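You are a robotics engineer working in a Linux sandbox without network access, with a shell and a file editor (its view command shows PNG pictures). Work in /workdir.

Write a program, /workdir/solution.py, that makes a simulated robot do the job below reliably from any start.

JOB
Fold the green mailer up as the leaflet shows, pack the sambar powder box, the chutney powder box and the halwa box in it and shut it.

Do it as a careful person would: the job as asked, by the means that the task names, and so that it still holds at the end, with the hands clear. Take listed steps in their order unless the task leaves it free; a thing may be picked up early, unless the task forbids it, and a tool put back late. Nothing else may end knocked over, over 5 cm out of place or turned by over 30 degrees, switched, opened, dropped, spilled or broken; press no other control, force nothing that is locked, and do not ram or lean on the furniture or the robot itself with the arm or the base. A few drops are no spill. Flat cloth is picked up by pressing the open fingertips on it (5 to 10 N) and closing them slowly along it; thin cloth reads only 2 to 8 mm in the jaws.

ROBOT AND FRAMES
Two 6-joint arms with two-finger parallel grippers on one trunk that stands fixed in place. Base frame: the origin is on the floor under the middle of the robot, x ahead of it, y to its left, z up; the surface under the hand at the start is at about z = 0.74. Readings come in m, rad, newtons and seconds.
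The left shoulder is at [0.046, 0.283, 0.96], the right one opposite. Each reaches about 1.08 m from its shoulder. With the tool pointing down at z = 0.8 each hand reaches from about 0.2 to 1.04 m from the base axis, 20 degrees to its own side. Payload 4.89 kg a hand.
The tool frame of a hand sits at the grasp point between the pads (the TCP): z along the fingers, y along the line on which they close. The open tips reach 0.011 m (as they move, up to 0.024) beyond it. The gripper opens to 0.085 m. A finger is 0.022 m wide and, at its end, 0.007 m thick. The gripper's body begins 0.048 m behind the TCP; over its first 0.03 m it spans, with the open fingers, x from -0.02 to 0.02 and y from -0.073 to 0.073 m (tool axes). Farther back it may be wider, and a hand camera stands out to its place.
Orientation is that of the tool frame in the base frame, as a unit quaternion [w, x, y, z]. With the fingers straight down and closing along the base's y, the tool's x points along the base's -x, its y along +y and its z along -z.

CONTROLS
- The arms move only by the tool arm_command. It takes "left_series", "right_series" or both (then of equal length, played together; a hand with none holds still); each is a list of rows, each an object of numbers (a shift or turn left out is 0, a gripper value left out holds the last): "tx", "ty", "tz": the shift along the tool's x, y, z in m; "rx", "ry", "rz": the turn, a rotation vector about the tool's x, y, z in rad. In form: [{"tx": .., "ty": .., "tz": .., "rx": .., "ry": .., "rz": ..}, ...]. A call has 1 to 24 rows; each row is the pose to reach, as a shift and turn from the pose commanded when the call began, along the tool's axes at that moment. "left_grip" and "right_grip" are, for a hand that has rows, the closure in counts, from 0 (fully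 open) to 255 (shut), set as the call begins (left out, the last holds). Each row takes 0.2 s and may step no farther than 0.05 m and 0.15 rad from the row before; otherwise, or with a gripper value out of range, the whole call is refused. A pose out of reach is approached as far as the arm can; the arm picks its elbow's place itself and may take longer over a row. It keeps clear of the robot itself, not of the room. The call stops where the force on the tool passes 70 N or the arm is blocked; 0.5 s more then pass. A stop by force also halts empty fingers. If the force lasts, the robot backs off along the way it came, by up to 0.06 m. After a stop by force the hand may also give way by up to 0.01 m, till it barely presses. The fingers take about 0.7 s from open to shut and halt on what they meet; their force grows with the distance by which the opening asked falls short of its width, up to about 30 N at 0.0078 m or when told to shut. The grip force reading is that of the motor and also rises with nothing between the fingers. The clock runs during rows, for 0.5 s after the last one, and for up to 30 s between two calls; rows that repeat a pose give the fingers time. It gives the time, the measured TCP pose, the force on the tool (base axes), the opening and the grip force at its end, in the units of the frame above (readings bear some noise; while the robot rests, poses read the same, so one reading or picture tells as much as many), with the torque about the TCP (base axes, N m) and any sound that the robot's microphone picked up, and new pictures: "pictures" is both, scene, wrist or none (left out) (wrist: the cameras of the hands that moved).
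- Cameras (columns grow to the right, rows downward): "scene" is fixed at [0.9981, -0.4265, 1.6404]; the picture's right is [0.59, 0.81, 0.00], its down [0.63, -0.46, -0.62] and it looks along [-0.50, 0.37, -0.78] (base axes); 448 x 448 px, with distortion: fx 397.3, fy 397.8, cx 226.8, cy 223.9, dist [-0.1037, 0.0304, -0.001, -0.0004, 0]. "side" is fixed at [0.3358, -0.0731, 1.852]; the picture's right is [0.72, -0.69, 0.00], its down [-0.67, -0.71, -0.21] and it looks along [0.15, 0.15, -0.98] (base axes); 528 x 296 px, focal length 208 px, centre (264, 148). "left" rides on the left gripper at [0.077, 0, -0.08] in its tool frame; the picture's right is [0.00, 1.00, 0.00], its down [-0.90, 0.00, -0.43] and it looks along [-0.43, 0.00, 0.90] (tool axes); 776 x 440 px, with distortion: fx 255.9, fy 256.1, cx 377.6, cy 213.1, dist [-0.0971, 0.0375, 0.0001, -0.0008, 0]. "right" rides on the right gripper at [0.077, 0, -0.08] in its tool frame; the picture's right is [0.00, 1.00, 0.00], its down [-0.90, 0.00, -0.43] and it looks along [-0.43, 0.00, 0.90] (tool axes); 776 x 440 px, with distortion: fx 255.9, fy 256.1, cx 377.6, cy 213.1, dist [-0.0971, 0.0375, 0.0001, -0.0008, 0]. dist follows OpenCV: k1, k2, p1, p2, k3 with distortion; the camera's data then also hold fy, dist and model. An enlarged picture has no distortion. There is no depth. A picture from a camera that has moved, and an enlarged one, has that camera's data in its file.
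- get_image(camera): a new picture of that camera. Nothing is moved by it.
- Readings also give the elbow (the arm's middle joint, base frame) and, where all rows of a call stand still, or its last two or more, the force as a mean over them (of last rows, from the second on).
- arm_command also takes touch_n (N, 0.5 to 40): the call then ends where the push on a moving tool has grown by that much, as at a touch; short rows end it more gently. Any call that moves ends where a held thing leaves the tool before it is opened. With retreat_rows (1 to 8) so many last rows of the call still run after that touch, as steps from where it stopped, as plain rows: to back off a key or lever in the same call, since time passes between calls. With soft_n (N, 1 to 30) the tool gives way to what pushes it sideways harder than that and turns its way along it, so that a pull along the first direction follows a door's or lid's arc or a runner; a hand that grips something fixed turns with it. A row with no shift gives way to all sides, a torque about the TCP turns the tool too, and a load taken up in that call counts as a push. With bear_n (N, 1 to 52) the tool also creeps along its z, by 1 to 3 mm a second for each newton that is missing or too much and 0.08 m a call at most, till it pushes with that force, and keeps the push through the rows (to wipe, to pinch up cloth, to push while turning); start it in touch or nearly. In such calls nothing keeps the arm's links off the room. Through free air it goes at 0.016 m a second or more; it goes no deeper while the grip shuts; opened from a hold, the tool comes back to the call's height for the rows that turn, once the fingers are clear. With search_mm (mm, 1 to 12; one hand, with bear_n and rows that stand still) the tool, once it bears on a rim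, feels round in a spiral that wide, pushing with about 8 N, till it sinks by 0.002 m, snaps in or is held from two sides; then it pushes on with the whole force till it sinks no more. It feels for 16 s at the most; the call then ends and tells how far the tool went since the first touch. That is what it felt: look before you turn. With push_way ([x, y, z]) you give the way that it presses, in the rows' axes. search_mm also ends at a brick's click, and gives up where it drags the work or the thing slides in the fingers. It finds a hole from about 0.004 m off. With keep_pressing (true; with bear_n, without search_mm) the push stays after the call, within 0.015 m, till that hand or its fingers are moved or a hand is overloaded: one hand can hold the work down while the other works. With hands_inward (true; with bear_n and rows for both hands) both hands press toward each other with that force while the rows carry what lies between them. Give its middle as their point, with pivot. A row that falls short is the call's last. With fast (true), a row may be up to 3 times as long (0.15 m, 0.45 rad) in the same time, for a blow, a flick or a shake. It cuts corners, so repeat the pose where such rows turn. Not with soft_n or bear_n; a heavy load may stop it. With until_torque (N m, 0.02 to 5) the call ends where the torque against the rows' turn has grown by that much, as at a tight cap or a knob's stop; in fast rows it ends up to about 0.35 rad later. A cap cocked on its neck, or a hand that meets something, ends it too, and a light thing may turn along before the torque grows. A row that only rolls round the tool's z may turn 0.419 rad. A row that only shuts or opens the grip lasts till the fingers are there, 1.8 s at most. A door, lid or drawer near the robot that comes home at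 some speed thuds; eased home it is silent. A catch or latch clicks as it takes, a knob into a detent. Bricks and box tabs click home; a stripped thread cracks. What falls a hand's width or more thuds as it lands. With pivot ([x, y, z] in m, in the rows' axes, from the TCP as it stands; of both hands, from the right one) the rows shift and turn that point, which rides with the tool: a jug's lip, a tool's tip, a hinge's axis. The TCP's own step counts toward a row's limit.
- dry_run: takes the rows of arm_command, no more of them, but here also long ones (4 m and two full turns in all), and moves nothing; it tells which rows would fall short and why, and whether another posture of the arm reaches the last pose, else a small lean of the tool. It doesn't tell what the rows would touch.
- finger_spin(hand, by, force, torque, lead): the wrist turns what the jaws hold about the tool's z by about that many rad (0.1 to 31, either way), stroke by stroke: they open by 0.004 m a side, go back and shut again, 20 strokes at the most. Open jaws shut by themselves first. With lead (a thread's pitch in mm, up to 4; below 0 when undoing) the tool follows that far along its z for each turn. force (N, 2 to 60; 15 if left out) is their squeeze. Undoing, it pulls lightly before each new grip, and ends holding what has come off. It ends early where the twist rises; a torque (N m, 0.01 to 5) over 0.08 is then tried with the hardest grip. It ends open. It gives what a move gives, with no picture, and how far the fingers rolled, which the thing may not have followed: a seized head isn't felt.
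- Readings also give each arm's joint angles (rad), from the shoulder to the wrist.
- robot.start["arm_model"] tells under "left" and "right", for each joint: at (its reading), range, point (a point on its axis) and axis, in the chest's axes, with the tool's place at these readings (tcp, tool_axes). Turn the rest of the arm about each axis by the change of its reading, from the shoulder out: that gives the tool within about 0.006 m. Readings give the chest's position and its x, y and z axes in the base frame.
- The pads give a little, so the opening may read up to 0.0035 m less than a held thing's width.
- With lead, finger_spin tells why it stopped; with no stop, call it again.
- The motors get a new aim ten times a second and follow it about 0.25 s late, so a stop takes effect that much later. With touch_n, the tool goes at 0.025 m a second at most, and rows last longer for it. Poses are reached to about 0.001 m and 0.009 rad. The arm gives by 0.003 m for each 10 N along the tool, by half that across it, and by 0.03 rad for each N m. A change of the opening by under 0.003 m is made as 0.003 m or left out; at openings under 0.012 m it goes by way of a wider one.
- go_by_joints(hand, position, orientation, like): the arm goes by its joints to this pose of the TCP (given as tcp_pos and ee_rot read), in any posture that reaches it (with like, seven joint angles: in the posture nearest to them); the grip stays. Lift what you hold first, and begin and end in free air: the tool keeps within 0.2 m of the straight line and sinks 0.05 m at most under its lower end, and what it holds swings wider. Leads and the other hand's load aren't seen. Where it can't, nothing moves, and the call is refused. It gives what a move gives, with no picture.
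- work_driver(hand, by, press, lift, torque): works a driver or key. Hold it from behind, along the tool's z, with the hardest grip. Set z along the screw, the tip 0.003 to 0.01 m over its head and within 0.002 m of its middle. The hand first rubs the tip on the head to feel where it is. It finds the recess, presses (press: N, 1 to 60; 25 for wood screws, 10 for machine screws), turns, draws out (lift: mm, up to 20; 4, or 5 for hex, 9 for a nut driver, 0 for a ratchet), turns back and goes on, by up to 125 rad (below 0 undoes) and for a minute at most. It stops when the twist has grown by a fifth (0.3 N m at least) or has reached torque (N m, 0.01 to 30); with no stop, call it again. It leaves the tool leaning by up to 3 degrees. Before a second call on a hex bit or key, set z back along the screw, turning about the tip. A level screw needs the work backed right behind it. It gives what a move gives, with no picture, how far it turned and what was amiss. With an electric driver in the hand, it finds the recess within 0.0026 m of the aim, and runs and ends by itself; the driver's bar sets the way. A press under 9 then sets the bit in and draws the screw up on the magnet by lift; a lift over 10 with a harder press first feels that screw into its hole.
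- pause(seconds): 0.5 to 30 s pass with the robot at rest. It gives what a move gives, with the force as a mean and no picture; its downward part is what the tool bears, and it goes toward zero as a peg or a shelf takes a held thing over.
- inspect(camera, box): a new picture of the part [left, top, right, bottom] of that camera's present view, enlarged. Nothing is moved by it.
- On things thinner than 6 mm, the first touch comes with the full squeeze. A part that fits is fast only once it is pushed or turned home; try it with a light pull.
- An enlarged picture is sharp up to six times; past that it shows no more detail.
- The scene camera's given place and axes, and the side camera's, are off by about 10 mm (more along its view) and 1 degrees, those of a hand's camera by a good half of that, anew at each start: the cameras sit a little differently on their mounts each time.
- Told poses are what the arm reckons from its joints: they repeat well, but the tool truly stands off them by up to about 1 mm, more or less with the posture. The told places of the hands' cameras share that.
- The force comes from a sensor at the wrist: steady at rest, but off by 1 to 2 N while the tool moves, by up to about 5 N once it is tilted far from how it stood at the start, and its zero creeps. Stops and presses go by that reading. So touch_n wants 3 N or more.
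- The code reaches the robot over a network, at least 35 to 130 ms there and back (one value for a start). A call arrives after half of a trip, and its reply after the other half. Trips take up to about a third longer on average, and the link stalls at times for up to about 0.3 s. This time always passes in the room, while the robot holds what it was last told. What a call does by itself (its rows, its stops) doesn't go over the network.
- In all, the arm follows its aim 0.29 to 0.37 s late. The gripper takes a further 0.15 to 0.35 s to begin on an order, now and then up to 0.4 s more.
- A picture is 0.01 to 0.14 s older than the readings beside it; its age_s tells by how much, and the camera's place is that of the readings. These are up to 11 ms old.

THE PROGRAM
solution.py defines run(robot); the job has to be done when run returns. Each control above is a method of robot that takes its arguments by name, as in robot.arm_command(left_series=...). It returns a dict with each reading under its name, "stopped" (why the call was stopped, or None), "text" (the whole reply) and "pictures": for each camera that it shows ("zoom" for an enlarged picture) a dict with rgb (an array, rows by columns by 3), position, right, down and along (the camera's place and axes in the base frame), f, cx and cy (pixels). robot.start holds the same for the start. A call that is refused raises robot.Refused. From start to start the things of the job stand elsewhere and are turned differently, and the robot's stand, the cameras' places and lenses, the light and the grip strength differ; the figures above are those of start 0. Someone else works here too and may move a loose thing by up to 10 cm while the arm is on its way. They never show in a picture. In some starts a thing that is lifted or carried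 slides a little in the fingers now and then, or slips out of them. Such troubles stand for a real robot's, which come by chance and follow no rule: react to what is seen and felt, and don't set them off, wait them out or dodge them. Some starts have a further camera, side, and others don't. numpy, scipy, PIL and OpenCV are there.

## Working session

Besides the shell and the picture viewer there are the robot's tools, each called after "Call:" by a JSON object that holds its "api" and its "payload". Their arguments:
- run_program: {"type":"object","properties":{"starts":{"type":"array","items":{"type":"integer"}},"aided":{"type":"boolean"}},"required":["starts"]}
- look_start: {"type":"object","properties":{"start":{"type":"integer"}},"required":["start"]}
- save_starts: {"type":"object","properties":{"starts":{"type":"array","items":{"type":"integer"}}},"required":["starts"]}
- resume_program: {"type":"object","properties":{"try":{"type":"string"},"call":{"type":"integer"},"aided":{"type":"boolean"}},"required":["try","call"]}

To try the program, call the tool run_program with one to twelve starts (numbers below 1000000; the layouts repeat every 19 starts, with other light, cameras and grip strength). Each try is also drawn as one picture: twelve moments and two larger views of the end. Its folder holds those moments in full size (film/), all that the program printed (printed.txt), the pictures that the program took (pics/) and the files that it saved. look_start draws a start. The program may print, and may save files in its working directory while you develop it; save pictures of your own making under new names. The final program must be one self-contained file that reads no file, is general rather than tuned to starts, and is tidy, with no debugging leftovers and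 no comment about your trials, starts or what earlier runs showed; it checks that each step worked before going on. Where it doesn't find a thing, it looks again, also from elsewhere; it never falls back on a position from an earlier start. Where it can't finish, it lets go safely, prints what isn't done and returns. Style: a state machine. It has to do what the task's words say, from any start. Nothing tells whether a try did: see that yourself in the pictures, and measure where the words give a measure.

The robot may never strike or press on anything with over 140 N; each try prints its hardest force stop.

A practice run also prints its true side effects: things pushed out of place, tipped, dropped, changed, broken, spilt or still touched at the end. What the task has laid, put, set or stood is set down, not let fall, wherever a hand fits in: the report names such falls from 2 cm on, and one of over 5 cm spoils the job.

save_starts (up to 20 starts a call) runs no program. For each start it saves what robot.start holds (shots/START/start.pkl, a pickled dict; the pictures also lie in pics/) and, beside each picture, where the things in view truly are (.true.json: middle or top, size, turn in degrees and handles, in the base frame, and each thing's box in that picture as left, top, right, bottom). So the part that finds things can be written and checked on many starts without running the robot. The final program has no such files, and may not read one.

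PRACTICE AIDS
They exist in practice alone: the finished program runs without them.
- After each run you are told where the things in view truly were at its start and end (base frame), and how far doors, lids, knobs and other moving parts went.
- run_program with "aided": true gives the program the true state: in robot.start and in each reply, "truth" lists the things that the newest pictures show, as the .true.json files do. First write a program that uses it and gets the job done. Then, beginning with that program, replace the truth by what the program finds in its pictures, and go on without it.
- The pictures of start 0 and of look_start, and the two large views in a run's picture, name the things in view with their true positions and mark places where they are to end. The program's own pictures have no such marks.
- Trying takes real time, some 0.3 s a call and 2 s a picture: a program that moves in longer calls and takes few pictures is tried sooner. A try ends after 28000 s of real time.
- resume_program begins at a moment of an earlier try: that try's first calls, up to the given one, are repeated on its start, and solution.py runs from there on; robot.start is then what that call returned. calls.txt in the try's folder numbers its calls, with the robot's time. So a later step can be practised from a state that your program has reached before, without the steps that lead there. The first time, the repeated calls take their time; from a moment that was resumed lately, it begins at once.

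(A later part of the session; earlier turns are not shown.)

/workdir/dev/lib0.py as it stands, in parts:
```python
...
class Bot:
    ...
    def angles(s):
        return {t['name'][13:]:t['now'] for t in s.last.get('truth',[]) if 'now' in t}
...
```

```bash
mkdir -p /workdir/src; cd /workdir
cat > src/10_geometry.py <<'EOF'
# ---------------------------------------------------------------- geometry

HANDS = ("left", "right")
DOWN = np.diag([-1.0, 1.0, -1.0])       # fingers down, camera towards the robot
TABLE_Z = 0.74
OPEN = 85.0                             # mm between the pads
PAD_HALF_WIDTH = 11.0
PAD_THICKNESS = 7.5


def sin(degrees):
    return np.sin(np.radians(degrees))


def cos(degrees):
    return np.cos(np.radians(degrees))


def wrap(degrees, middle=0.0):
    return (degrees - middle + 180.0) % 360.0 - 180.0 + middle


def turn(axis, degrees):
    """Rotation matrix about 'x', 'y', 'z' or a unit vector."""
    if isinstance(axis, str):
        axis = np.eye(3)["xyz".index(axis)]
    return Rotation.from_rotvec(np.radians(degrees) * np.asarray(axis, float)).as_matrix()


def attitude(camera=-90.0, lean=0.0, towards=0.0):
    """Tool axes: the camera stands at one bearing, the hand leans towards another."""
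    return turn((-sin(towards), cos(towards), 0.0), lean) @ turn("z", camera + 180.0) @ DOWN


def tip_reach(gap):
    """How far the fingertips stand beyond the TCP at this opening, in mm."""
    return np.sqrt(57.5 ** 2 - (gap / 2 - 5.7) ** 2) - 33.2


def tip(gap=0.0, x=0.0, y=0.0):
    """A point of the tool, level with the fingertips, in mm."""
    return np.array([x, y, tip_reach(gap)])


def tip_depth(axes, direction, gap=0.0):
    """How far the outline of the fingertips stands out from their middle along a direction."""
    local = axes.T @ direction
    return PAD_HALF_WIDTH * abs(local[0]) + (gap / 2 + PAD_THICKNESS) * abs(local[1])


class Frame:
    """A place on the table; points in it are in mm above the table top."""

    def __init__(self, x, y, yaw):
        self.x, self.y, self.yaw = float(x), float(y), float(yaw)
        self.origin = np.array([x, y, TABLE_Z])
        self.axes = turn("z", yaw)

    def to_base(self, points):
        return self.origin + np.asarray(points, float) @ self.axes.T / 1000.0

    def from_base(self, points):
        return (np.asarray(points, float) - self.origin) @ self.axes * 1000.0

    def pose(self, point, axes, tool_point=None):
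        """The TCP pose that puts a point of the tool (default: the shut tips) at a point."""
        tool_point = tip() if tool_point is None else tool_point
        return self.to_base(np.asarray(point, float) - axes @ tool_point), self.axes @ axes


# ---------------------------------------------------------------- the mailer

CARD = 3.0
HALF_LENGTH, HALF_WIDTH, HEIGHT = 108.3, 60.4, 63.0
EAR_X, WING_X = 104.8, 97.0
LID_Y, TUCK_Y, END_Y = 123.4, 241.0, 297.5
TOP_X, INNER_X, END_X = 171.4, 178.1, 237.5
SIDES = {"left": -1, "right": 1}


def mirrored(half):
    return half + [(-x, y) for x, y in reversed(half)]


def make_panels():
    """name: (parent, point on the crease, axis of folding, outline), as the blank lies flat."""
    notch = [(10.5 * cos(a), -LID_Y + 10.5 * sin(a)) for a in (75, 50, 25, 0)]
    corner = [(72 + 20 * cos(a), END_Y - 20 + 20 * sin(a)) for a in (0, 22, 45, 68, 90)]
    ear = [(EAR_X, 63), (156, 63), (159.5, 68), (159.5, 105), (135, 118.5), (EAR_X, 121)]
    wing = [(WING_X, 126), (105, 127.5), (115, 132), (123, 137.5), (135, 151), (144, 164),
            (150, 176), (150, 215), (WING_X, 234)]
    panels = {
        "base": (None, None, None,
                 mirrored([(HALF_LENGTH, -HALF_WIDTH), (HALF_LENGTH, HALF_WIDTH)])),
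        "front": ("base", (0, -HALF_WIDTH), (-1, 0),
                  mirrored(notch + [(EAR_X, -LID_Y), (EAR_X, -HALF_WIDTH)])),
        "back": ("base", (0, HALF_WIDTH), (1, 0), mirrored([(EAR_X, HALF_WIDTH), (EAR_X, LID_Y)])),
        "lid": ("back", (0, LID_Y), (1, 0), mirrored([(WING_X, LID_Y), (WING_X, TUCK_Y)])),
        "tuck": ("lid", (0, TUCK_Y), (1, 0), mirrored([(92, TUCK_Y)] + corner)),
    }
    for side, s in SIDES.items():
        def add(name, parent, x, outline):
            panels[f"{side} {name}"] = (parent, (s * x, 0), (0, -s), [(s * u, v) for u, v in outline])

        def strip(x0, y0, x1, y1):
            return [(x0, -y0), (x1, -y1), (x1, y1), (x0, y0)]

        add("front ear", "front", EAR_X, [(u, -v) for u, v in ear])
        add("back ear", "back", EAR_X, ear)
        add("wing", "lid", WING_X, wing)
        add("outer", "base", HALF_LENGTH, strip(HALF_LENGTH, 61.7, TOP_X, 61.7))
        add("top", f"{side} outer", TOP_X, strip(TOP_X, 57.4, INNER_X, 57.4))
        add("inner", f"{side} top", INNER_X, strip(INNER_X, 57.4, END_X, 54.5))
    return panels


PANELS = make_panels()


def place_panels(angles):
    """name: (rotation, shift) that carries each panel from flat to the given crease angles."""
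    placed = {"base": (np.eye(3), np.zeros(3))}
    for name, (parent, point, axis, _) in PANELS.items():
        if parent:
            outer_turn, outer_shift = placed[parent]
            point = np.array([*point, CARD / 2])
            own = turn((*axis, 0.0), angles.get(name, 0.0))
            placed[name] = (outer_turn @ own, outer_turn @ (point - own @ point) + outer_shift)
    return placed


def on_panel(angles, name, x, y, z=0.0):
    """Where a point of the flat blank (z = 0: its outer face) lies, and the panel's axes."""
    axes, shift = place_panels(angles)[name]
    return axes @ (x, y, z) + shift, axes
EOF
cat > src/20_arms.py <<'EOF'
# ---------------------------------------------------------------- the arms

ROLL_MIDDLE = {"left": -30.0, "right": 30.0}     # middle of each wrist's travel, degrees


class Trouble(Exception):
    """A step cannot go on."""


def split_attitude(hand, axes):
    """(lean vector, roll about the upright) of a tool, in radians."""
    pivot = np.cross((0.0, 0.0, -1.0), axes[:, 2])
    size = np.linalg.norm(pivot)
    lean = pivot * np.arctan2(size, -axes[2, 2]) / max(size, 1e-12)
    flat = Rotation.from_rotvec(-lean).as_matrix() @ axes @ DOWN
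    roll = wrap(np.degrees(np.arctan2(flat[1, 0], flat[0, 0])), ROLL_MIDDLE[hand])
    return np.array([lean[0], lean[1], np.radians(roll)])


def join_attitude(parts):
    lean = Rotation.from_rotvec([parts[0], parts[1], 0.0]).as_matrix()
    return lean @ turn("z", np.degrees(parts[2])) @ DOWN


class Arms:
    """Both arms: poses go in, rows go out, and the pose last commanded is kept."""

    def __init__(self, robot):
        self.robot = robot
        self.reading = robot.start
        self.aim = {hand: self.pose(hand) for hand in HANDS}

    def pose(self, hand):
        w, x, y, z = self.reading[f"{hand}_ee_rot"]
        return np.array(self.reading[f"{hand}_tcp_pos"]), Rotation.from_quat([x, y, z, w]).as_matrix()

    def force(self, hand):
        return np.array(self.reading[f"{hand}_contact_force"])

    def gap(self, hand):
        return self.reading[f"{hand}_finger_gap"] * 1000.0

    def heard(self, word):
        return word in self.reading["text"]

    def rest(self, seconds=0.5):
        self.reading = self.robot.pause(seconds=seconds)

    def rows(self, hand, poses, step):
        """The way through the poses, cut into steps that one row may take."""
        rows, (p0, r0) = [], self.aim[hand]
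        for p1, r1 in poses:
            a0, a1 = split_attitude(hand, r0), split_attitude(hand, r1)
            swing = np.hypot(np.linalg.norm((a1 - a0)[:2]), a1[2] - a0[2])
            count = max(1, int(np.ceil(max(np.linalg.norm(p1 - p0) / step, swing / 0.12))))
            for share in np.arange(1, count + 1) / count:
                rows.append((p0 + (p1 - p0) * share, join_attitude(a0 + (a1 - a0) * share)))
            p0, r0 = p1, r1
        return rows

    def move(self, ways, gaps=None, step=0.045, **options):
        """Take each hand through its poses; gives the reason of a stop, or None."""
        plans = {hand: self.rows(hand, poses, step) for hand, poses in ways.items()}
        length = max(map(len, plans.values()))
        plans = {hand: rows + rows[-1:] * (length - len(rows)) for hand, rows in plans.items()}
        for first in range(0, length, 24):
            part = {hand: rows[first:first + 24] for hand, rows in plans.items()}
            call = dict(options)
            for hand, rows in part.items():
                call[f"{hand}_series"] = [self.row(hand, pose) for pose in rows]
                if gaps and hand in gaps and first == 0:
                    call[f"{hand}_grip"] = grip_counts(gaps[hand])
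            self.reading = self.robot.arm_command(**call)
            stopped = self.reading["stopped"]
            for hand, rows in part.items():
                self.aim[hand] = self.stop_pose(hand, rows) if stopped else rows[-1]
            if stopped:
                return stopped
        return None

    def row(self, hand, pose):
        place, axes = self.aim[hand]
        numbers = np.r_[axes.T @ (pose[0] - place), Rotation.from_matrix(axes.T @ pose[1]).as_rotvec()]
        return dict(zip(("tx", "ty", "tz", "rx", "ry", "rz"), map(float, numbers)))

    def stop_pose(self, hand, rows):
        """After a stop the aim is the place on the way that the tool had got to."""
        return self.pose(hand)

    def go(self, hand, poses, gap=None, **options):
        return self.move({hand: poses}, None if gap is None else {hand: gap}, **options)

    def shift(self, hand, vector, **options):
        place, axes = self.aim[hand]
        return self.go(hand, [(place + vector, axes)], **options)

    def grip(self, hand, gap):
        self.go(hand, [self.aim[hand]], gap)


def grip_counts(gap):
    return int(np.clip(round(255 * (1 - gap / OPEN)), 0, 255))
EOF
cat > src/00_head.py <<'EOF'
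import cv2
import numpy as np
from scipy.optimize import least_squares
from scipy.spatial.transform import Rotation
EOF
cat > dev/harness.py <<'EOF'
import glob, pickle, time, json, os
for _f in sorted(glob.glob('/workdir/src/*.py')): exec(compile(open(_f).read(),_f,'exec'))
np.set_printoptions(precision=1,suppress=True,linewidth=220)
TN={'front wall':'front','back wall':'back','lid':'lid','tuck flap':'tuck'}
TC={'front':(0,-91.8),'back':(0,92),'lid':(0,182.3),'tuck':(0,269.1)}
for _s,_k in SIDES.items():
    for a,b,c in (('front ear','front ear',(132,-90.8)),('back ear','back ear',(132,90.7)),('lid wing','wing',(120.5,183.3)),('outer wall','outer',(140,0)),('wall top','top',(174.9,0)),('inner wall','inner',(209.2,0))):
        TN[f'{_s} {a}']=f'{_s} {b}'; TC[f'{_s} {b}']=(_k*c[0],c[1])
def short(n): return ''.join(w[0] for w in n.split()).upper() if ' ' in n else n
class Spy:
    """counts calls, keeps the truth"""
    def __init__(s,robot,n0=0):
        s.r=robot; s.start=robot.start; s.Refused=robot.Refused; s.n=n0; s.T={}; s.ang={}; s.take(robot.start); s.t0=time.time()
    def take(s,r):
        s.last=r
        if r.get('truth'):
            s.T={t['name']:t for t in r['truth']}
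            s.fresh={TN[t['name'][13:]]:t['now'] for t in r['truth'] if 'now' in t}
            s.ang.update(s.fresh)
    def __getattr__(s,k):
        f=getattr(s.r,k)
        def g(**kw):
            r=f(**kw); s.n+=1; s.take(r)
            if r.get('stopped') and 'touch_n' not in kw: print('  !! call',s.n,r['stopped'][:260])
            for l in r.get('text','').split('\n'):
                if 'sound' in l or 'click' in l or 'thud' in l or 'heard' in l: print('  ~~ call',s.n,l[:200])
            return r
        return g
    def frame(s):
        m=s.T['green mailer']; A=[(0,0)]; B=[m['centre'][:2]]
        for n,t in s.T.items():
            if 'now' not in t: continue
            k=TN[n[13:]]; ch=[]; c=k
            while c!='base': ch.append(c); c=PANELS[c][0]
            if all(c in s.fresh for c in ch):
                A.append(on_panel(s.fresh,k,*TC[k],1.5)[0][:2]/1000); B.append(t['centre'][:2])
        A=np.array(A);B=np.array(B)
        if len(A)<3: return Frame(*m['centre'][:2],m['yaw'])
        a=A-A.mean(0);b=B-B.mean(0)
        th=np.degrees(np.arctan2((a[:,0]*b[:,1]-a[:,1]*b[:,0]).sum(),(a*b).sum()))
        return Frame(*(B.mean(0)-turn('z',th)[:2,:2]@A.mean(0)),th)
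    def log(s,tag='',fr=None,keys=None):
        if not s.T or 'green mailer' not in s.T: print(f'[{s.n}]',tag); return
        f=s.frame(); fr=fr or f; r=s.last
        F=' '.join(f"{h[0].upper()}{fr.axes.T@np.array(r[h+'_contact_force'])}" for h in HANDS if h+'_contact_force' in r)
        an=' '.join(f'{short(k)}={v:.0f}' for k,v in sorted(s.fresh.items()) if abs(v)>=0.7 and (keys is None or any(q in k for q in keys)))
        m=s.T['green mailer']
        print(f'[{s.n}] {tag} | {F} | d{fr.from_base(f.origin)[:2]} {wrap(f.yaw-fr.yaw):.1f} t{m["tilt"]} | {an}')
EOF
cat > dev/show.py <<'EOF'
import sys,glob,os
from PIL import Image
run=sorted(glob.glob('/workdir/runs/*'))[-1] if len(sys.argv)<2 or sys.argv[1]=='-' else glob.glob(f'/workdir/runs/{sys.argv[1]}*')[0]
pat=sys.argv[2] if len(sys.argv)>2 else 'zoom'
fs=[f for f in sorted(glob.glob(run+'/pics/*.png')) if any(p in os.path.basename(f) for p in pat.split(',')) and not os.path.basename(f).startswith('000')]
if len(sys.argv)>3: fs=eval('fs['+sys.argv[3]+']')
H=int(os.environ.get('H',380))
ims=[Image.open(f) for f in fs]; ims=[i.resize((i.width*H//i.height,H)) for i in ims]
W=1560; x=y=0; pos=[]
for i in ims:
    if x+i.width>W: x=0;y+=H
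    pos.append((x,y)); x+=i.width
m=Image.new('RGB',(W if y else x,y+H))
for i,p in zip(ims,pos): m.paste(i,p)
m.save('/tmp/a.png'); print([os.path.basename(f)[:-4] for f in fs])
EOF
cat > dev/t1.py <<'EOF'
def other(h): return 'left' if h=='right' else 'right'
def press(arms,fr,hand,point,axes,gap,force,bias=(0,0,0)):
    low=tip_depth(axes,np.array([0,0,1.]),gap)
    p=np.array([point[0],point[1],CARD+low])
    arms.go(hand,[fr.pose(p+(0,0,60),axes,tip(gap)),fr.pose(p+(0,0,6),axes,tip(gap))],gap)
    arms.go(hand,[fr.pose(p+(0,0,-4),axes,tip(gap))],touch_n=4)
    d=axes[:,2]; F=np.array([0,0,-force])+bias
    arms.shift(hand,fr.axes@((F@d)*d/2.6+(F-(F@d)*d)/2.0)/1000)
def look(R,box=(100,120,370,390),cam='scene'): R.inspect(camera=cam,box=list(box))
def run(robot):
    R=Spy(robot); arms=Arms(R)
    fr=R.frame()
    # slide
    A=attitude(-90)
    arms.move({'left':[fr.pose((0,0,120),A)],'right':[(np.array([0.45,-0.35,1.0]),DOWN)]},{'right':0})
    press(arms,fr,'left',(0,0),A,OPEN,14); R.log('pressed',fr)
    goal=Frame(0.5,0.02,-90)
    p,ax=arms.aim['left']; rel=(fr.from_base(p),fr.axes.T@ax)
    arms.go('left',[(goal.to_base(rel[0]),goal.axes@rel[1])],step=0.02); R.log('slid',goal)
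    arms.shift('left',[0,0,0.1]); R.log('up',goal)
    for c in (30,60,90,120,150,180,210,230,245):
        arms.grip('right',OPEN*(1-c/255)); print(c,arms.gap('right'))
    fr=R.frame()
    press(arms,fr,'left',(-20,42),attitude(90,25,90),OPEN,25,(0,-4,0)); R.log('hold',fr)
    A=attitude(-90); E=tip(0,-11)
    arms.go('right',[fr.pose((25,-129,60),A,E),fr.pose((25,-129,0.2),A,E)],0)
    def edge(a): return on_panel({'front':a},'front',25,-LID_Y,0.2)[0]
    arms.go('right',[fr.pose(edge(0)+(0,8,0),A,E)]); R.log('edge',fr)
    arms.go('right',[fr.pose(edge(a)+(0,8.5-a/30,-a/30),A,E) for a in range(5,66,5)]); R.log('arc',fr)
    arms.go('right',[fr.pose(edge(40)+(0,-6,8),A,E),fr.pose((25,-128,40),A,E),fr.pose((60,-128,12),A,E)]); R.log('released',fr)
    def face(a):
        if a<90: p=on_panel({'front':a},'front',60,-LID_Y)[0]; return p+(0,2,-(22-a/10))
        return on_panel({'front':a},'front',60,-110)[0]+(0,2,0)
    arms.go('right',[fr.pose(face(a),A,E) for a in range(30,125,7)]+[fr.pose(face(125),A,E)]); R.log('over',fr)
    arms.go('right',[fr.pose(face(a),A,E) for a in range(115,50,-15)]+[fr.pose((60,-115,45),A,E),fr.pose((60,-115,150),A,E)]); R.log('free',fr)
    arms.shift('left',[0,0,0.12]); R.log('done',fr)
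    fr=R.frame()
    arms.go('left',[fr.pose((-200,-20,150),attitude(180,30,180))],50)
    press(arms,fr,'left',(-158,-20),attitude(180,30,180),50,22); R.log('hold',fr)
    E=tip(0,11)
    arms.go('right',[fr.pose((0,100,150),A,E),fr.pose((-55,304,100),A,E),fr.pose((-55,304,0.2),A,E)],0); R.log('at tuck',fr)
    def shape(a):
        k=min(a/17,1.0); return {'back':a,'lid':11*k,'tuck':4*k}
    def edge(a): return on_panel(shape(a),'tuck',-55,END_Y,0.2)[0]
    def radial(a): 
        v=edge(a)-(-55,HALF_WIDTH,1.5); return v/np.linalg.norm(v)
    arms.go('right',[fr.pose(edge(0)-4*radial(0),A,E)]); R.log('edge',fr)
    for aa in ((1,2,4,6),(8,11,14,17),(22,27,32,37),(42,47,52,57)):
        arms.go('right',[fr.pose(edge(a)-4*radial(a),A,E) for a in aa]); R.log(f'arc {aa[-1]}',fr)
    look(R,(60,40,440,420))
    arms.shift('right',[0.06,0,0]);arms.shift('right',[0.06,0,-0.03]); R.log('rel',fr)
    print(time.time()-R.t0)
EOF
cat > dev/mk.sh <<'EOF'
#!/bin/bash
cat > /workdir/solution.py <<EOT
exec(open('/workdir/dev/harness.py').read())
$(cat /workdir/dev/$1.py)
EOT
EOF
cat > dev/out.sh <<'EOF'
#!/bin/bash
d=$(ls -d /workdir/runs/* | tail -1); echo $d; cut -c1-${2:-230} $d/printed.txt | head -${1:-100}
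EOF
chmod +x dev/*.sh; dev/mk.sh t1; python3 -c "exec(open('solution.py').read()); print(attitude(-90,0,0), attitude(90,25,90), tip_reach(85),tip_reach(0))"
```

```text
[[-0. -1.  0.]
 [-1.  0.  0.]
 [ 0.  0. -1.]] [[ 0.   1.  -0. ]
 [ 0.9 -0.  -0.4]
 [-0.4  0.  -0.9]] 10.981557238286655 24.0167807552994
```

Call:
{"api": "run_program", "payload": {"starts": [9], "aided": true}}

```text
start 9: the program ran to its end; ended at 70 s after 39 calls; force stops 0; side effects: parcel left side is still touched; picture: runs/010_start9/film.png
truly, at the start (base frame, m): green mailer middle [0.572, 0.027, 0.741], turned -99.0 degrees; sambar powder box middle [0.634, 0.425, 0.75], turned 13.0 degrees; green mailer inside top [0.576, 0.027, 0.743], turned -99.0 degrees; chutney powder box middle [0.406, 0.319, 0.75], turned -33.0 degrees; halwa box middle [0.499, -0.309, 0.75], turned -58.0 degrees; green mailer right outer wall middle [0.55, -0.111, 0.741], turned to -0.0 degrees (shut 90.0, open 0.0); green mailer left inner wall middle [0.605, 0.234, 0.741], turned to 0.0 degrees (shut 90.0, open 0.0); green mailer right wall top middle [0.545, -0.145, 0.741], turned to 0.0 degrees (shut 90.0, open 0.0); green mailer right inner wall middle [0.539, -0.179, 0.741], turned to 0.0 degrees (shut 90.0, open 0.0); green mailer right front ear middle [0.462, -0.089, 0.741], turned to -0.0 degrees (shut 90.0, open 0.0); green mailer right back ear middle [0.641, -0.117, 0.741], turned to 0.0 degrees (shut 90.0, open 0.0); green mailer left wall top middle [0.6, 0.2, 0.741], turned to 0.0 degrees (shut 90.0, open 0.0); green mailer front wall middle [0.482, 0.042, 0.741], turned to 0.0 degrees (shut 90.0, open 0.0); green mailer back wall middle [0.663, 0.013,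 0.741], turned to -0.0 degrees (shut 90.0, open 0.0); green mailer left outer wall middle [0.594, 0.165, 0.741], turned to -0.0 degrees (shut 90.0, open 0.0); green mailer left front ear middle [0.503, 0.172, 0.741], turned to -0.0 degrees (shut 90.0, open 0.0)
truly, at the end (base frame, m): green mailer middle [0.524, 0.024, 0.742], turned -95.0 degrees; sambar powder box middle [0.634, 0.425, 0.75], turned 13.0 degrees; green mailer inside top [0.528, 0.024, 0.743], turned -95.0 degrees; chutney powder box middle [0.406, 0.319, 0.75], turned -33.0 degrees; halwa box middle [0.499, -0.309, 0.75], turned -58.0 degrees; green mailer left wall top middle [0.538, 0.198, 0.741], turned to 2.3 degrees (shut 90.0, open 0.0); green mailer left outer wall middle [0.535, 0.164, 0.741], turned to -0.2 degrees (shut 90.0, open 0.0); green mailer left inner wall middle [0.541, 0.233, 0.743], turned to -0.0 degrees (shut 90.0, open 0.0); green mailer left front ear middle [0.445, 0.163, 0.746], turned to 0.4 degrees (shut 90.0, open 0.0); green mailer left back ear middle [0.625, 0.148, 0.742], turned to 0.5 degrees (shut 90.0, open 0.0); green mailer front wall middle [0.433, 0.031, 0.746], turned to 8.9 degrees (shut 90.0, open 0.0); green mailer back wall middle [0.616, 0.017, 0.742], turned to -0.1 degrees (shut 90.0, open 0.0); green mailer left lid wing middle [0.717, 0.129, 0.742], turned to -0.0 degrees (shut 90.0, open 0.0); green mailer tuck flap middle [0.793, 0.003, 0.743], turned to 0.1 degrees (shut 90.0, open 0.0); leaflet middle [0.996, 0.009, 0.873], turned -92.0 degrees; green mailer lid middle [0.706, 0.009, 0.742], turned to 0.5 degrees (shut 90.0, open 0.0)
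truly, parts that move: green mailer right outer wall turns from 90 (shut) to 0 (open) degrees: -0 at the start, -0 to 0.7 on the way, 0.4 at the end; green mailer left inner wall turns from 90 (shut) to 0 (open) degrees: 0 at the start, -0.1 to 0 on the way, -0 at the end; green mailer right wall top turns from 90 (shut) to 0 (open) degrees: 0 at the start, 0 to 0 on the way, -0 at the end; green mailer right inner wall turns from 90 (shut) to 0 (open) degrees: 0 at the start, 0 to 0 on the way, -0 at the end; green mailer right front ear turns from 90 (shut) to 0 (open) degrees: -0 at the start, -0 to 0.4 on the way, 0.3 at the end; green mailer right back ear turns from 90 (shut) to 0 (open) degrees: 0 at the start, 0 to 0.3 on the way, 0.3 at the end; green mailer left wall top turns from 90 (shut) to 0 (open) degrees: 0 at the start, -0.1 to 2.4 on the way, 2.3 at the end; green mailer front wall turns from 90 (shut) to 0 (open) degrees: 0 at the start, 0 to 8.9 on the way, 8.9 at the end
[4] pressed | L[-1.2 -3.2 12.1] R[-0.1 -0.  -0.3] | d[0.1 0.1] -0.0 t0 | 
[5] slid | L[-0.1  3.3  9.1] R[-0.2  0.3 -0.1] | d[-4.7 22.1] -5.3 t0 | 
  !! call 6 stopped in row 3 (left hand): the held thing left the tool; the commanded pose is now the measured one
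[6] up | L[ 0.2 -1.1 -0.6] R[-0.3  0.2 -0.4] | d[-4.7 21.4] -5.2 t0 | 
30 75.2
60 65.10000000000001
90 55.300000000000004
120 45.1
150 35.3
180 25.2
210 15.0
230 8.0
245 3.8
[19] hold | L[ 1.  -4.8 26.9] R[-0.2  0.2  0.3] | d[0.1 0.1] 0.0 t0 | 
[21] edge | L[ 2.2  2.4 24.1] R[  1.8 -10.8   0.6] | d[0.5 3.6] 0.6 t0 | 
[22] arc | L[ 0.9  6.7 22.4] R[-0.4 -0.1 -0.1] | d[0.4 5.6] 0.9 t0 | front=9 LO=1 RO=1
[23] released | L[ 1.1  6.4 22.7] R[-0.6  0.4  0.2] | d[0.4 5.6] 0.9 t0 | front=9 LO=1 RO=1
[24] over | L[ 1.1  5.9 22.6] R[-0.2 -0.1  0.3] | d[0.5 5.2] 0.9 t0 | front=9 LO=1 RO=1
[25] free | L[ 0.8  5.7 22.6] R[-0.   0.1 -0.1] | d[0.6 5. ] 0.9 t0 | front=9 LO=1 RO=1
[26] done | L[2.8 0.6 1.7] R[-0.4 -0.1 -0.1] | d[0.6 4.1] 1.0 t0 | front=9
[30] hold | L[ 4.3 -2.6 24.9] R[-0.4 -0.2  0.3] | d[-0.   0.1] -0.0 t0 | front=9 LT=1
[31] at tuck | L[ 2.9 -0.6 23.8] R[-0.2  0.2  0. ] | d[-0.   0.1] -0.0 t0 | front=9 LT=1
[32] edge | L[ 1.9 -1.8 24. ] R[ 2.5 10.5  0.4] | d[-0.2 -0.9] -0.2 t0 | front=9 LT=1
[33] arc 6 | L[ 1.6 -1.8 23.8] R[2.2 7.3 0.5] | d[-0.2 -1.1] -0.3 t0 | back=4 front=9 LT=1 lid=6 tuck=2
[34] arc 17 | L[ 1.6 -1.5 23.6] R[0.8 5.4 1.3] | d[-0.4 -1.1] -0.2 t0 | back=14 front=9 LT=1 lid=15 tuck=6
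[35] arc 37 | L[ 1.5 -1.6 23.8] R[-0.3 -0.1  0.1] | d[-0.1 -1.1] -0.3 t0 | front=9 LT=2
[36] arc 57 | L[ 1.6 -0.9 23.2] R[-0.3  0.8  0.3] | d[-0.1 -1.1] -0.3 t0 | front=9 LT=2 RW=1
[39] rel | L[ 1.3 -2.1 23.8] R[-0.1 -0.5  0.7] | d[-0.2 -1.1] -0.3 t0 | front=9 LT=2
67.99802947044373
```

```bash
cd /workdir; dev/out.sh 22
```

```text
/workdir/runs/010_start9
[4] pressed | L[-1.2 -3.2 12.1] R[-0.1 -0.  -0.3] | d[0.1 0.1] -0.0 t0 | 
[5] slid | L[-0.1  3.3  9.1] R[-0.2  0.3 -0.1] | d[-4.7 22.1] -5.3 t0 | 
  !! call 6 stopped in row 3 (left hand): the held thing left the tool; the commanded pose is now the measured one
[6] up | L[ 0.2 -1.1 -0.6] R[-0.3  0.2 -0.4] | d[-4.7 21.4] -5.2 t0 | 
30 75.2
60 65.10000000000001
90 55.300000000000004
120 45.1
150 35.3
180 25.2
210 15.0
230 8.0
245 3.8
[19] hold | L[ 1.  -4.8 26.9] R[-0.2  0.2  0.3] | d[0.1 0.1] 0.0 t0 | 
[21] edge | L[ 2.2  2.4 24.1] R[  1.8 -10.8   0.6] | d[0.5 3.6] 0.6 t0 | 
[22] arc | L[ 0.9  6.7 22.4] R[-0.4 -0.1 -0.1] | d[0.4 5.6] 0.9 t0 | front=9 LO=1 RO=1
[23] released | L[ 1.1  6.4 22.7] R[-0.6  0.4  0.2] | d[0.4 5.6] 0.9 t0 | front=9 LO=1 RO=1
[24] over | L[ 1.1  5.9 22.6] R[-0.2 -0.1  0.3] | d[0.5 5.2] 0.9 t0 | front=9 LO=1 RO=1
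[25] free | L[ 0.8  5.7 22.6] R[-0.   0.1 -0.1] | d[0.6 5. ] 0.9 t0 | front=9 LO=1 RO=1
[26] done | L[2.8 0.6 1.7] R[-0.4 -0.1 -0.1] | d[0.6 4.1] 1.0 t0 | front=9
[30] hold | L[ 4.3 -2.6 24.9] R[-0.4 -0.2  0.3] | d[-0.   0.1] -0.0 t0 | front=9 LT=1
[31] at tuck | L[ 2.9 -0.6 23.8] R[-0.2  0.2  0. ] | d[-0.   0.1] -0.0 t0 | front=9 LT=1
```

```bash
cd /workdir; ls -la . src dev runs; cat src/00_head.py src/10_geometry.py src/20_arms.py
```

```text
.:
total 40
drwxr-xr-x  8 agent agent 4096 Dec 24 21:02 .
drwxr-xr-x 22 root  root  4096 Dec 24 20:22 ..
drwxr-xr-x  3 agent agent 4096 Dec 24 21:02 dev
drwxr-xr-x  2 agent agent 4096 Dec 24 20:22 pics
drwxr-xr-x 11 agent agent 4096 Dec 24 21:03 runs
drwxr-xr-x 21 agent agent 4096 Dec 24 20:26 shots
-rw-r--r--  1 agent agent 3214 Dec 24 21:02 solution.py
drwxr-xr-x  2 agent agent 4096 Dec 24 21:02 src
drwxr-xr-x  3 agent agent 4096 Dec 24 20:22 start0

dev:
total 40
drwxr-xr-x 3 agent agent 4096 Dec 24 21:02 .
drwxr-xr-x 8 agent agent 4096 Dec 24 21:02 ..
drwxr-xr-x 2 agent agent 4096 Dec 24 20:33 __pycache__
-rw-r--r-- 1 agent agent  850 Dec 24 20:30 cam.py
-rw-r--r-- 1 agent agent 2830 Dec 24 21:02 harness.py
-rw-r--r-- 1 agent agent 3801 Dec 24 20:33 lib0.py
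-rwxr-xr-x 1 agent agent  120 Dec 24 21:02 mk.sh
-rwxr-xr-x 1 agent agent  110 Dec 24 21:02 out.sh
-rw-r--r-- 1 agent agent  791 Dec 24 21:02 show.py
-rw-r--r-- 1 agent agent 3169 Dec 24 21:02 t1.py

runs:
total 44
drwxr-xr-x 11 agent agent 4096 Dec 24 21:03 .
drwxr-xr-x  8 agent agent 4096 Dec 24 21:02 ..
drwxr-xr-x  4 agent agent 4096 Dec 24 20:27 002_start6
drwxr-xr-x  4 agent agent 4096 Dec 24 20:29 003_start6
drwxr-xr-x  4 agent agent 4096 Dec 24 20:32 004_start9
drwxr-xr-x  4 agent agent 4096 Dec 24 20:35 005_start9
drwxr-xr-x  4 agent agent 4096 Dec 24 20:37 006_start9
drwxr-xr-x  4 agent agent 4096 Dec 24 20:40 007_start9
drwxr-xr-x  4 agent agent 4096 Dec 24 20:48 008_start9
drwxr-xr-x  3 agent agent 4096 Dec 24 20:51 009_start9
drwxr-xr-x  4 agent agent 4096 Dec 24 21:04 010_start9

src:
total 28
drwxr-xr-x 2 agent agent 4096 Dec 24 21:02 .
drwxr-xr-x 8 agent agent 4096 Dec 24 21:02 ..
-rw-r--r-- 1 agent agent  116 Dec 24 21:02 00_head.py
-rw-r--r-- 1 agent agent 5260 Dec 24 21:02 10_geometry.py
-rw-r--r-- 1 agent agent 4205 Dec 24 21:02 20_arms.py
import cv2
import numpy as np
from scipy.optimize import least_squares
from scipy.spatial.transform import Rotation
# ---------------------------------------------------------------- geometry

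HANDS = ("left", "right")
DOWN = np.diag([-1.0, 1.0, -1.0])       # fingers down, camera towards the robot
TABLE_Z = 0.74
OPEN = 85.0                             # mm between the pads
PAD_HALF_WIDTH = 11.0
PAD_THICKNESS = 7.5


def sin(degrees):
    return np.sin(np.radians(degrees))


def cos(degrees):
    return np.cos(np.radians(degrees))


def wrap(degrees, middle=0.0):
    return (degrees - middle + 180.0) % 360.0 - 180.0 + middle


def turn(axis, degrees):
    """Rotation matrix about 'x', 'y', 'z' or a unit vector."""
    if isinstance(axis, str):
        axis = np.eye(3)["xyz".index(axis)]
    return Rotation.from_rotvec(np.radians(degrees) * np.asarray(axis, float)).as_matrix()


def attitude(camera=-90.0, lean=0.0, towards=0.0):
    """Tool axes: the camera stands at one bearing, the hand leans towards another."""
    return turn((-sin(towards), cos(towards), 0.0), lean) @ turn("z", camera + 180.0) @ DOWN


def tip_reach(gap):
    """How far the fingertips stand beyond the TCP at this opening, in mm."""
    return np.sqrt(57.5 ** 2 - (gap / 2 - 5.7) ** 2) - 33.2


def tip(gap=0.0, x=0.0, y=0.0):
    """A point of the tool, level with the fingertips, in mm."""
    return np.array([x, y, tip_reach(gap)])


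def tip_depth(axes, direction, gap=0.0):
    """How far the outline of the fingertips stands out from their middle along a direction."""
    local = axes.T @ direction
    return PAD_HALF_WIDTH * abs(local[0]) + (gap / 2 + PAD_THICKNESS) * abs(local[1])


class Frame:
    """A place on the table; points in it are in mm above the table top."""

    def __init__(self, x, y, yaw):
        self.x, self.y, self.yaw = float(x), float(y), float(yaw)
        self.origin = np.array([x, y, TABLE_Z])
        self.axes = turn("z", yaw)

    def to_base(self, points):
        return self.origin + np.asarray(points, float) @ self.axes.T / 1000.0

    def from_base(self, points):
        return (np.asarray(points, float) - self.origin) @ self.axes * 1000.0

    def pose(self, point, axes, tool_point=None):
        """The TCP pose that puts a point of the tool (default: the shut tips) at a point."""
        tool_point = tip() if tool_point is None else tool_point
        return self.to_base(np.asarray(point, float) - axes @ tool_point), self.axes @ axes


# ---------------------------------------------------------------- the mailer

CARD = 3.0
HALF_LENGTH, HALF_WIDTH, HEIGHT = 108.3, 60.4, 63.0
EAR_X, WING_X = 104.8, 97.0
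LID_Y, TUCK_Y, END_Y = 123.4, 241.0, 297.5
TOP_X, INNER_X, END_X = 171.4, 178.1, 237.5
SIDES = {"left": -1, "right": 1}


def mirrored(half):
    return half + [(-x, y) for x, y in reversed(half)]


def make_panels():
    """name: (parent, point on the crease, axis of folding, outline), as the blank lies flat."""
    notch = [(10.5 * cos(a), -LID_Y + 10.5 * sin(a)) for a in (75, 50, 25, 0)]
    corner = [(72 + 20 * cos(a), END_Y - 20 + 20 * sin(a)) for a in (0, 22, 45, 68, 90)]
    ear = [(EAR_X, 63), (156, 63), (159.5, 68), (159.5, 105), (135, 118.5), (EAR_X, 121)]
    wing = [(WING_X, 126), (105, 127.5), (115, 132), (123, 137.5), (135, 151), (144, 164),
            (150, 176), (150, 215), (WING_X, 234)]
    panels = {
        "base": (None, None, None,
                 mirrored([(HALF_LENGTH, -HALF_WIDTH), (HALF_LENGTH, HALF_WIDTH)])),
        "front": ("base", (0, -HALF_WIDTH), (-1, 0),
                  mirrored(notch + [(EAR_X, -LID_Y), (EAR_X, -HALF_WIDTH)])),
        "back": ("base", (0, HALF_WIDTH), (1, 0), mirrored([(EAR_X, HALF_WIDTH), (EAR_X, LID_Y)])),
        "lid": ("back", (0, LID_Y), (1, 0), mirrored([(WING_X, LID_Y), (WING_X, TUCK_Y)])),
        "tuck": ("lid", (0, TUCK_Y), (1, 0), mirrored([(92, TUCK_Y)] + corner)),
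    }
    for side, s in SIDES.items():
        def add(name, parent, x, outline):
            panels[f"{side} {name}"] = (parent, (s * x, 0), (0, -s), [(s * u, v) for u, v in outline])

        def strip(x0, y0, x1, y1):
            return [(x0, -y0), (x1, -y1), (x1, y1), (x0, y0)]

        add("front ear", "front", EAR_X, [(u, -v) for u, v in ear])
        add("back ear", "back", EAR_X, ear)
        add("wing", "lid", WING_X, wing)
        add("outer", "base", HALF_LENGTH, strip(HALF_LENGTH, 61.7, TOP_X, 61.7))
        add("top", f"{side} outer", TOP_X, strip(TOP_X, 57.4, INNER_X, 57.4))
        add("inner", f"{side} top", INNER_X, strip(INNER_X, 57.4, END_X, 54.5))
    return panels


PANELS = make_panels()


def place_panels(angles):
    """name: (rotation, shift) that carries each panel from flat to the given crease angles."""
    placed = {"base": (np.eye(3), np.zeros(3))}
    for name, (parent, point, axis, _) in PANELS.items():
        if parent:
            outer_turn, outer_shift = placed[parent]
            point = np.array([*point, CARD / 2])
            own = turn((*axis, 0.0), angles.get(name, 0.0))
            placed[name] = (outer_turn @ own, outer_turn @ (point - own @ point) + outer_shift)
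    return placed


def on_panel(angles, name, x, y, z=0.0):
    """Where a point of the flat blank (z = 0: its outer face) lies, and the panel's axes."""
    axes, shift = place_panels(angles)[name]
    return axes @ (x, y, z) + shift, axes
# ---------------------------------------------------------------- the arms

ROLL_MIDDLE = {"left": -30.0, "right": 30.0}     # middle of each wrist's travel, degrees


class Trouble(Exception):
    """A step cannot go on."""


def split_attitude(hand, axes):
    """(lean vector, roll about the upright) of a tool, in radians."""
    pivot = np.cross((0.0, 0.0, -1.0), axes[:, 2])
    size = np.linalg.norm(pivot)
    lean = pivot * np.arctan2(size, -axes[2, 2]) / max(size, 1e-12)
    flat = Rotation.from_rotvec(-lean).as_matrix() @ axes @ DOWN
    roll = wrap(np.degrees(np.arctan2(flat[1, 0], flat[0, 0])), ROLL_MIDDLE[hand])
    return np.array([lean[0], lean[1], np.radians(roll)])


def join_attitude(parts):
    lean = Rotation.from_rotvec([parts[0], parts[1], 0.0]).as_matrix()
    return lean @ turn("z", np.degrees(parts[2])) @ DOWN


class Arms:
    """Both arms: poses go in, rows go out, and the pose last commanded is kept."""

    def __init__(self, robot):
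        self.robot = robot
        self.reading = robot.start
        self.aim = {hand: self.pose(hand) for hand in HANDS}

    def pose(self, hand):
        w, x, y, z = self.reading[f"{hand}_ee_rot"]
        return np.array(self.reading[f"{hand}_tcp_pos"]), Rotation.from_quat([x, y, z, w]).as_matrix()

    def force(self, hand):
        return np.array(self.reading[f"{hand}_contact_force"])

    def gap(self, hand):
        return self.reading[f"{hand}_finger_gap"] * 1000.0

    def heard(self, word):
        return word in self.reading["text"]

    def rest(self, seconds=0.5):
        self.reading = self.robot.pause(seconds=seconds)

    def rows(self, hand, poses, step):
        """The way through the poses, cut into steps that one row may take."""
        rows, (p0, r0) = [], self.aim[hand]
        for p1, r1 in poses:
            a0, a1 = split_attitude(hand, r0), split_attitude(hand, r1)
            swing = np.hypot(np.linalg.norm((a1 - a0)[:2]), a1[2] - a0[2])
            count = max(1, int(np.ceil(max(np.linalg.norm(p1 - p0) / step, swing / 0.12))))
            for share in np.arange(1, count + 1) / count:
                rows.append((p0 + (p1 - p0) * share, join_attitude(a0 + (a1 - a0) * share)))
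            p0, r0 = p1, r1
        return rows

    def move(self, ways, gaps=None, step=0.045, **options):
        """Take each hand through its poses; gives the reason of a stop, or None."""
        plans = {hand: self.rows(hand, poses, step) for hand, poses in ways.items()}
        length = max(map(len, plans.values()))
        plans = {hand: rows + rows[-1:] * (length - len(rows)) for hand, rows in plans.items()}
        for first in range(0, length, 24):
            part = {hand: rows[first:first + 24] for hand, rows in plans.items()}
            call = dict(options)
            for hand, rows in part.items():
                call[f"{hand}_series"] = [self.row(hand, pose) for pose in rows]
                if gaps and hand in gaps and first == 0:
                    call[f"{hand}_grip"] = grip_counts(gaps[hand])
            self.reading = self.robot.arm_command(**call)
            stopped = self.reading["stopped"]
            for hand, rows in part.items():
                self.aim[hand] = self.stop_pose(hand, rows) if stopped else rows[-1]
            if stopped:
                return stopped
        return None

    def row(self, hand, pose):
        place, axes = self.aim[hand]
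        numbers = np.r_[axes.T @ (pose[0] - place), Rotation.from_matrix(axes.T @ pose[1]).as_rotvec()]
        return dict(zip(("tx", "ty", "tz", "rx", "ry", "rz"), map(float, numbers)))

    def stop_pose(self, hand, rows):
        """After a stop the aim is the place on the way that the tool had got to."""
        return self.pose(hand)

    def go(self, hand, poses, gap=None, **options):
        return self.move({hand: poses}, None if gap is None else {hand: gap}, **options)

    def shift(self, hand, vector, **options):
        place, axes = self.aim[hand]
        return self.go(hand, [(place + vector, axes)], **options)

    def grip(self, hand, gap):
        self.go(hand, [self.aim[hand]], gap)


def grip_counts(gap):
    return int(np.clip(round(255 * (1 - gap / OPEN)), 0, 255))
```

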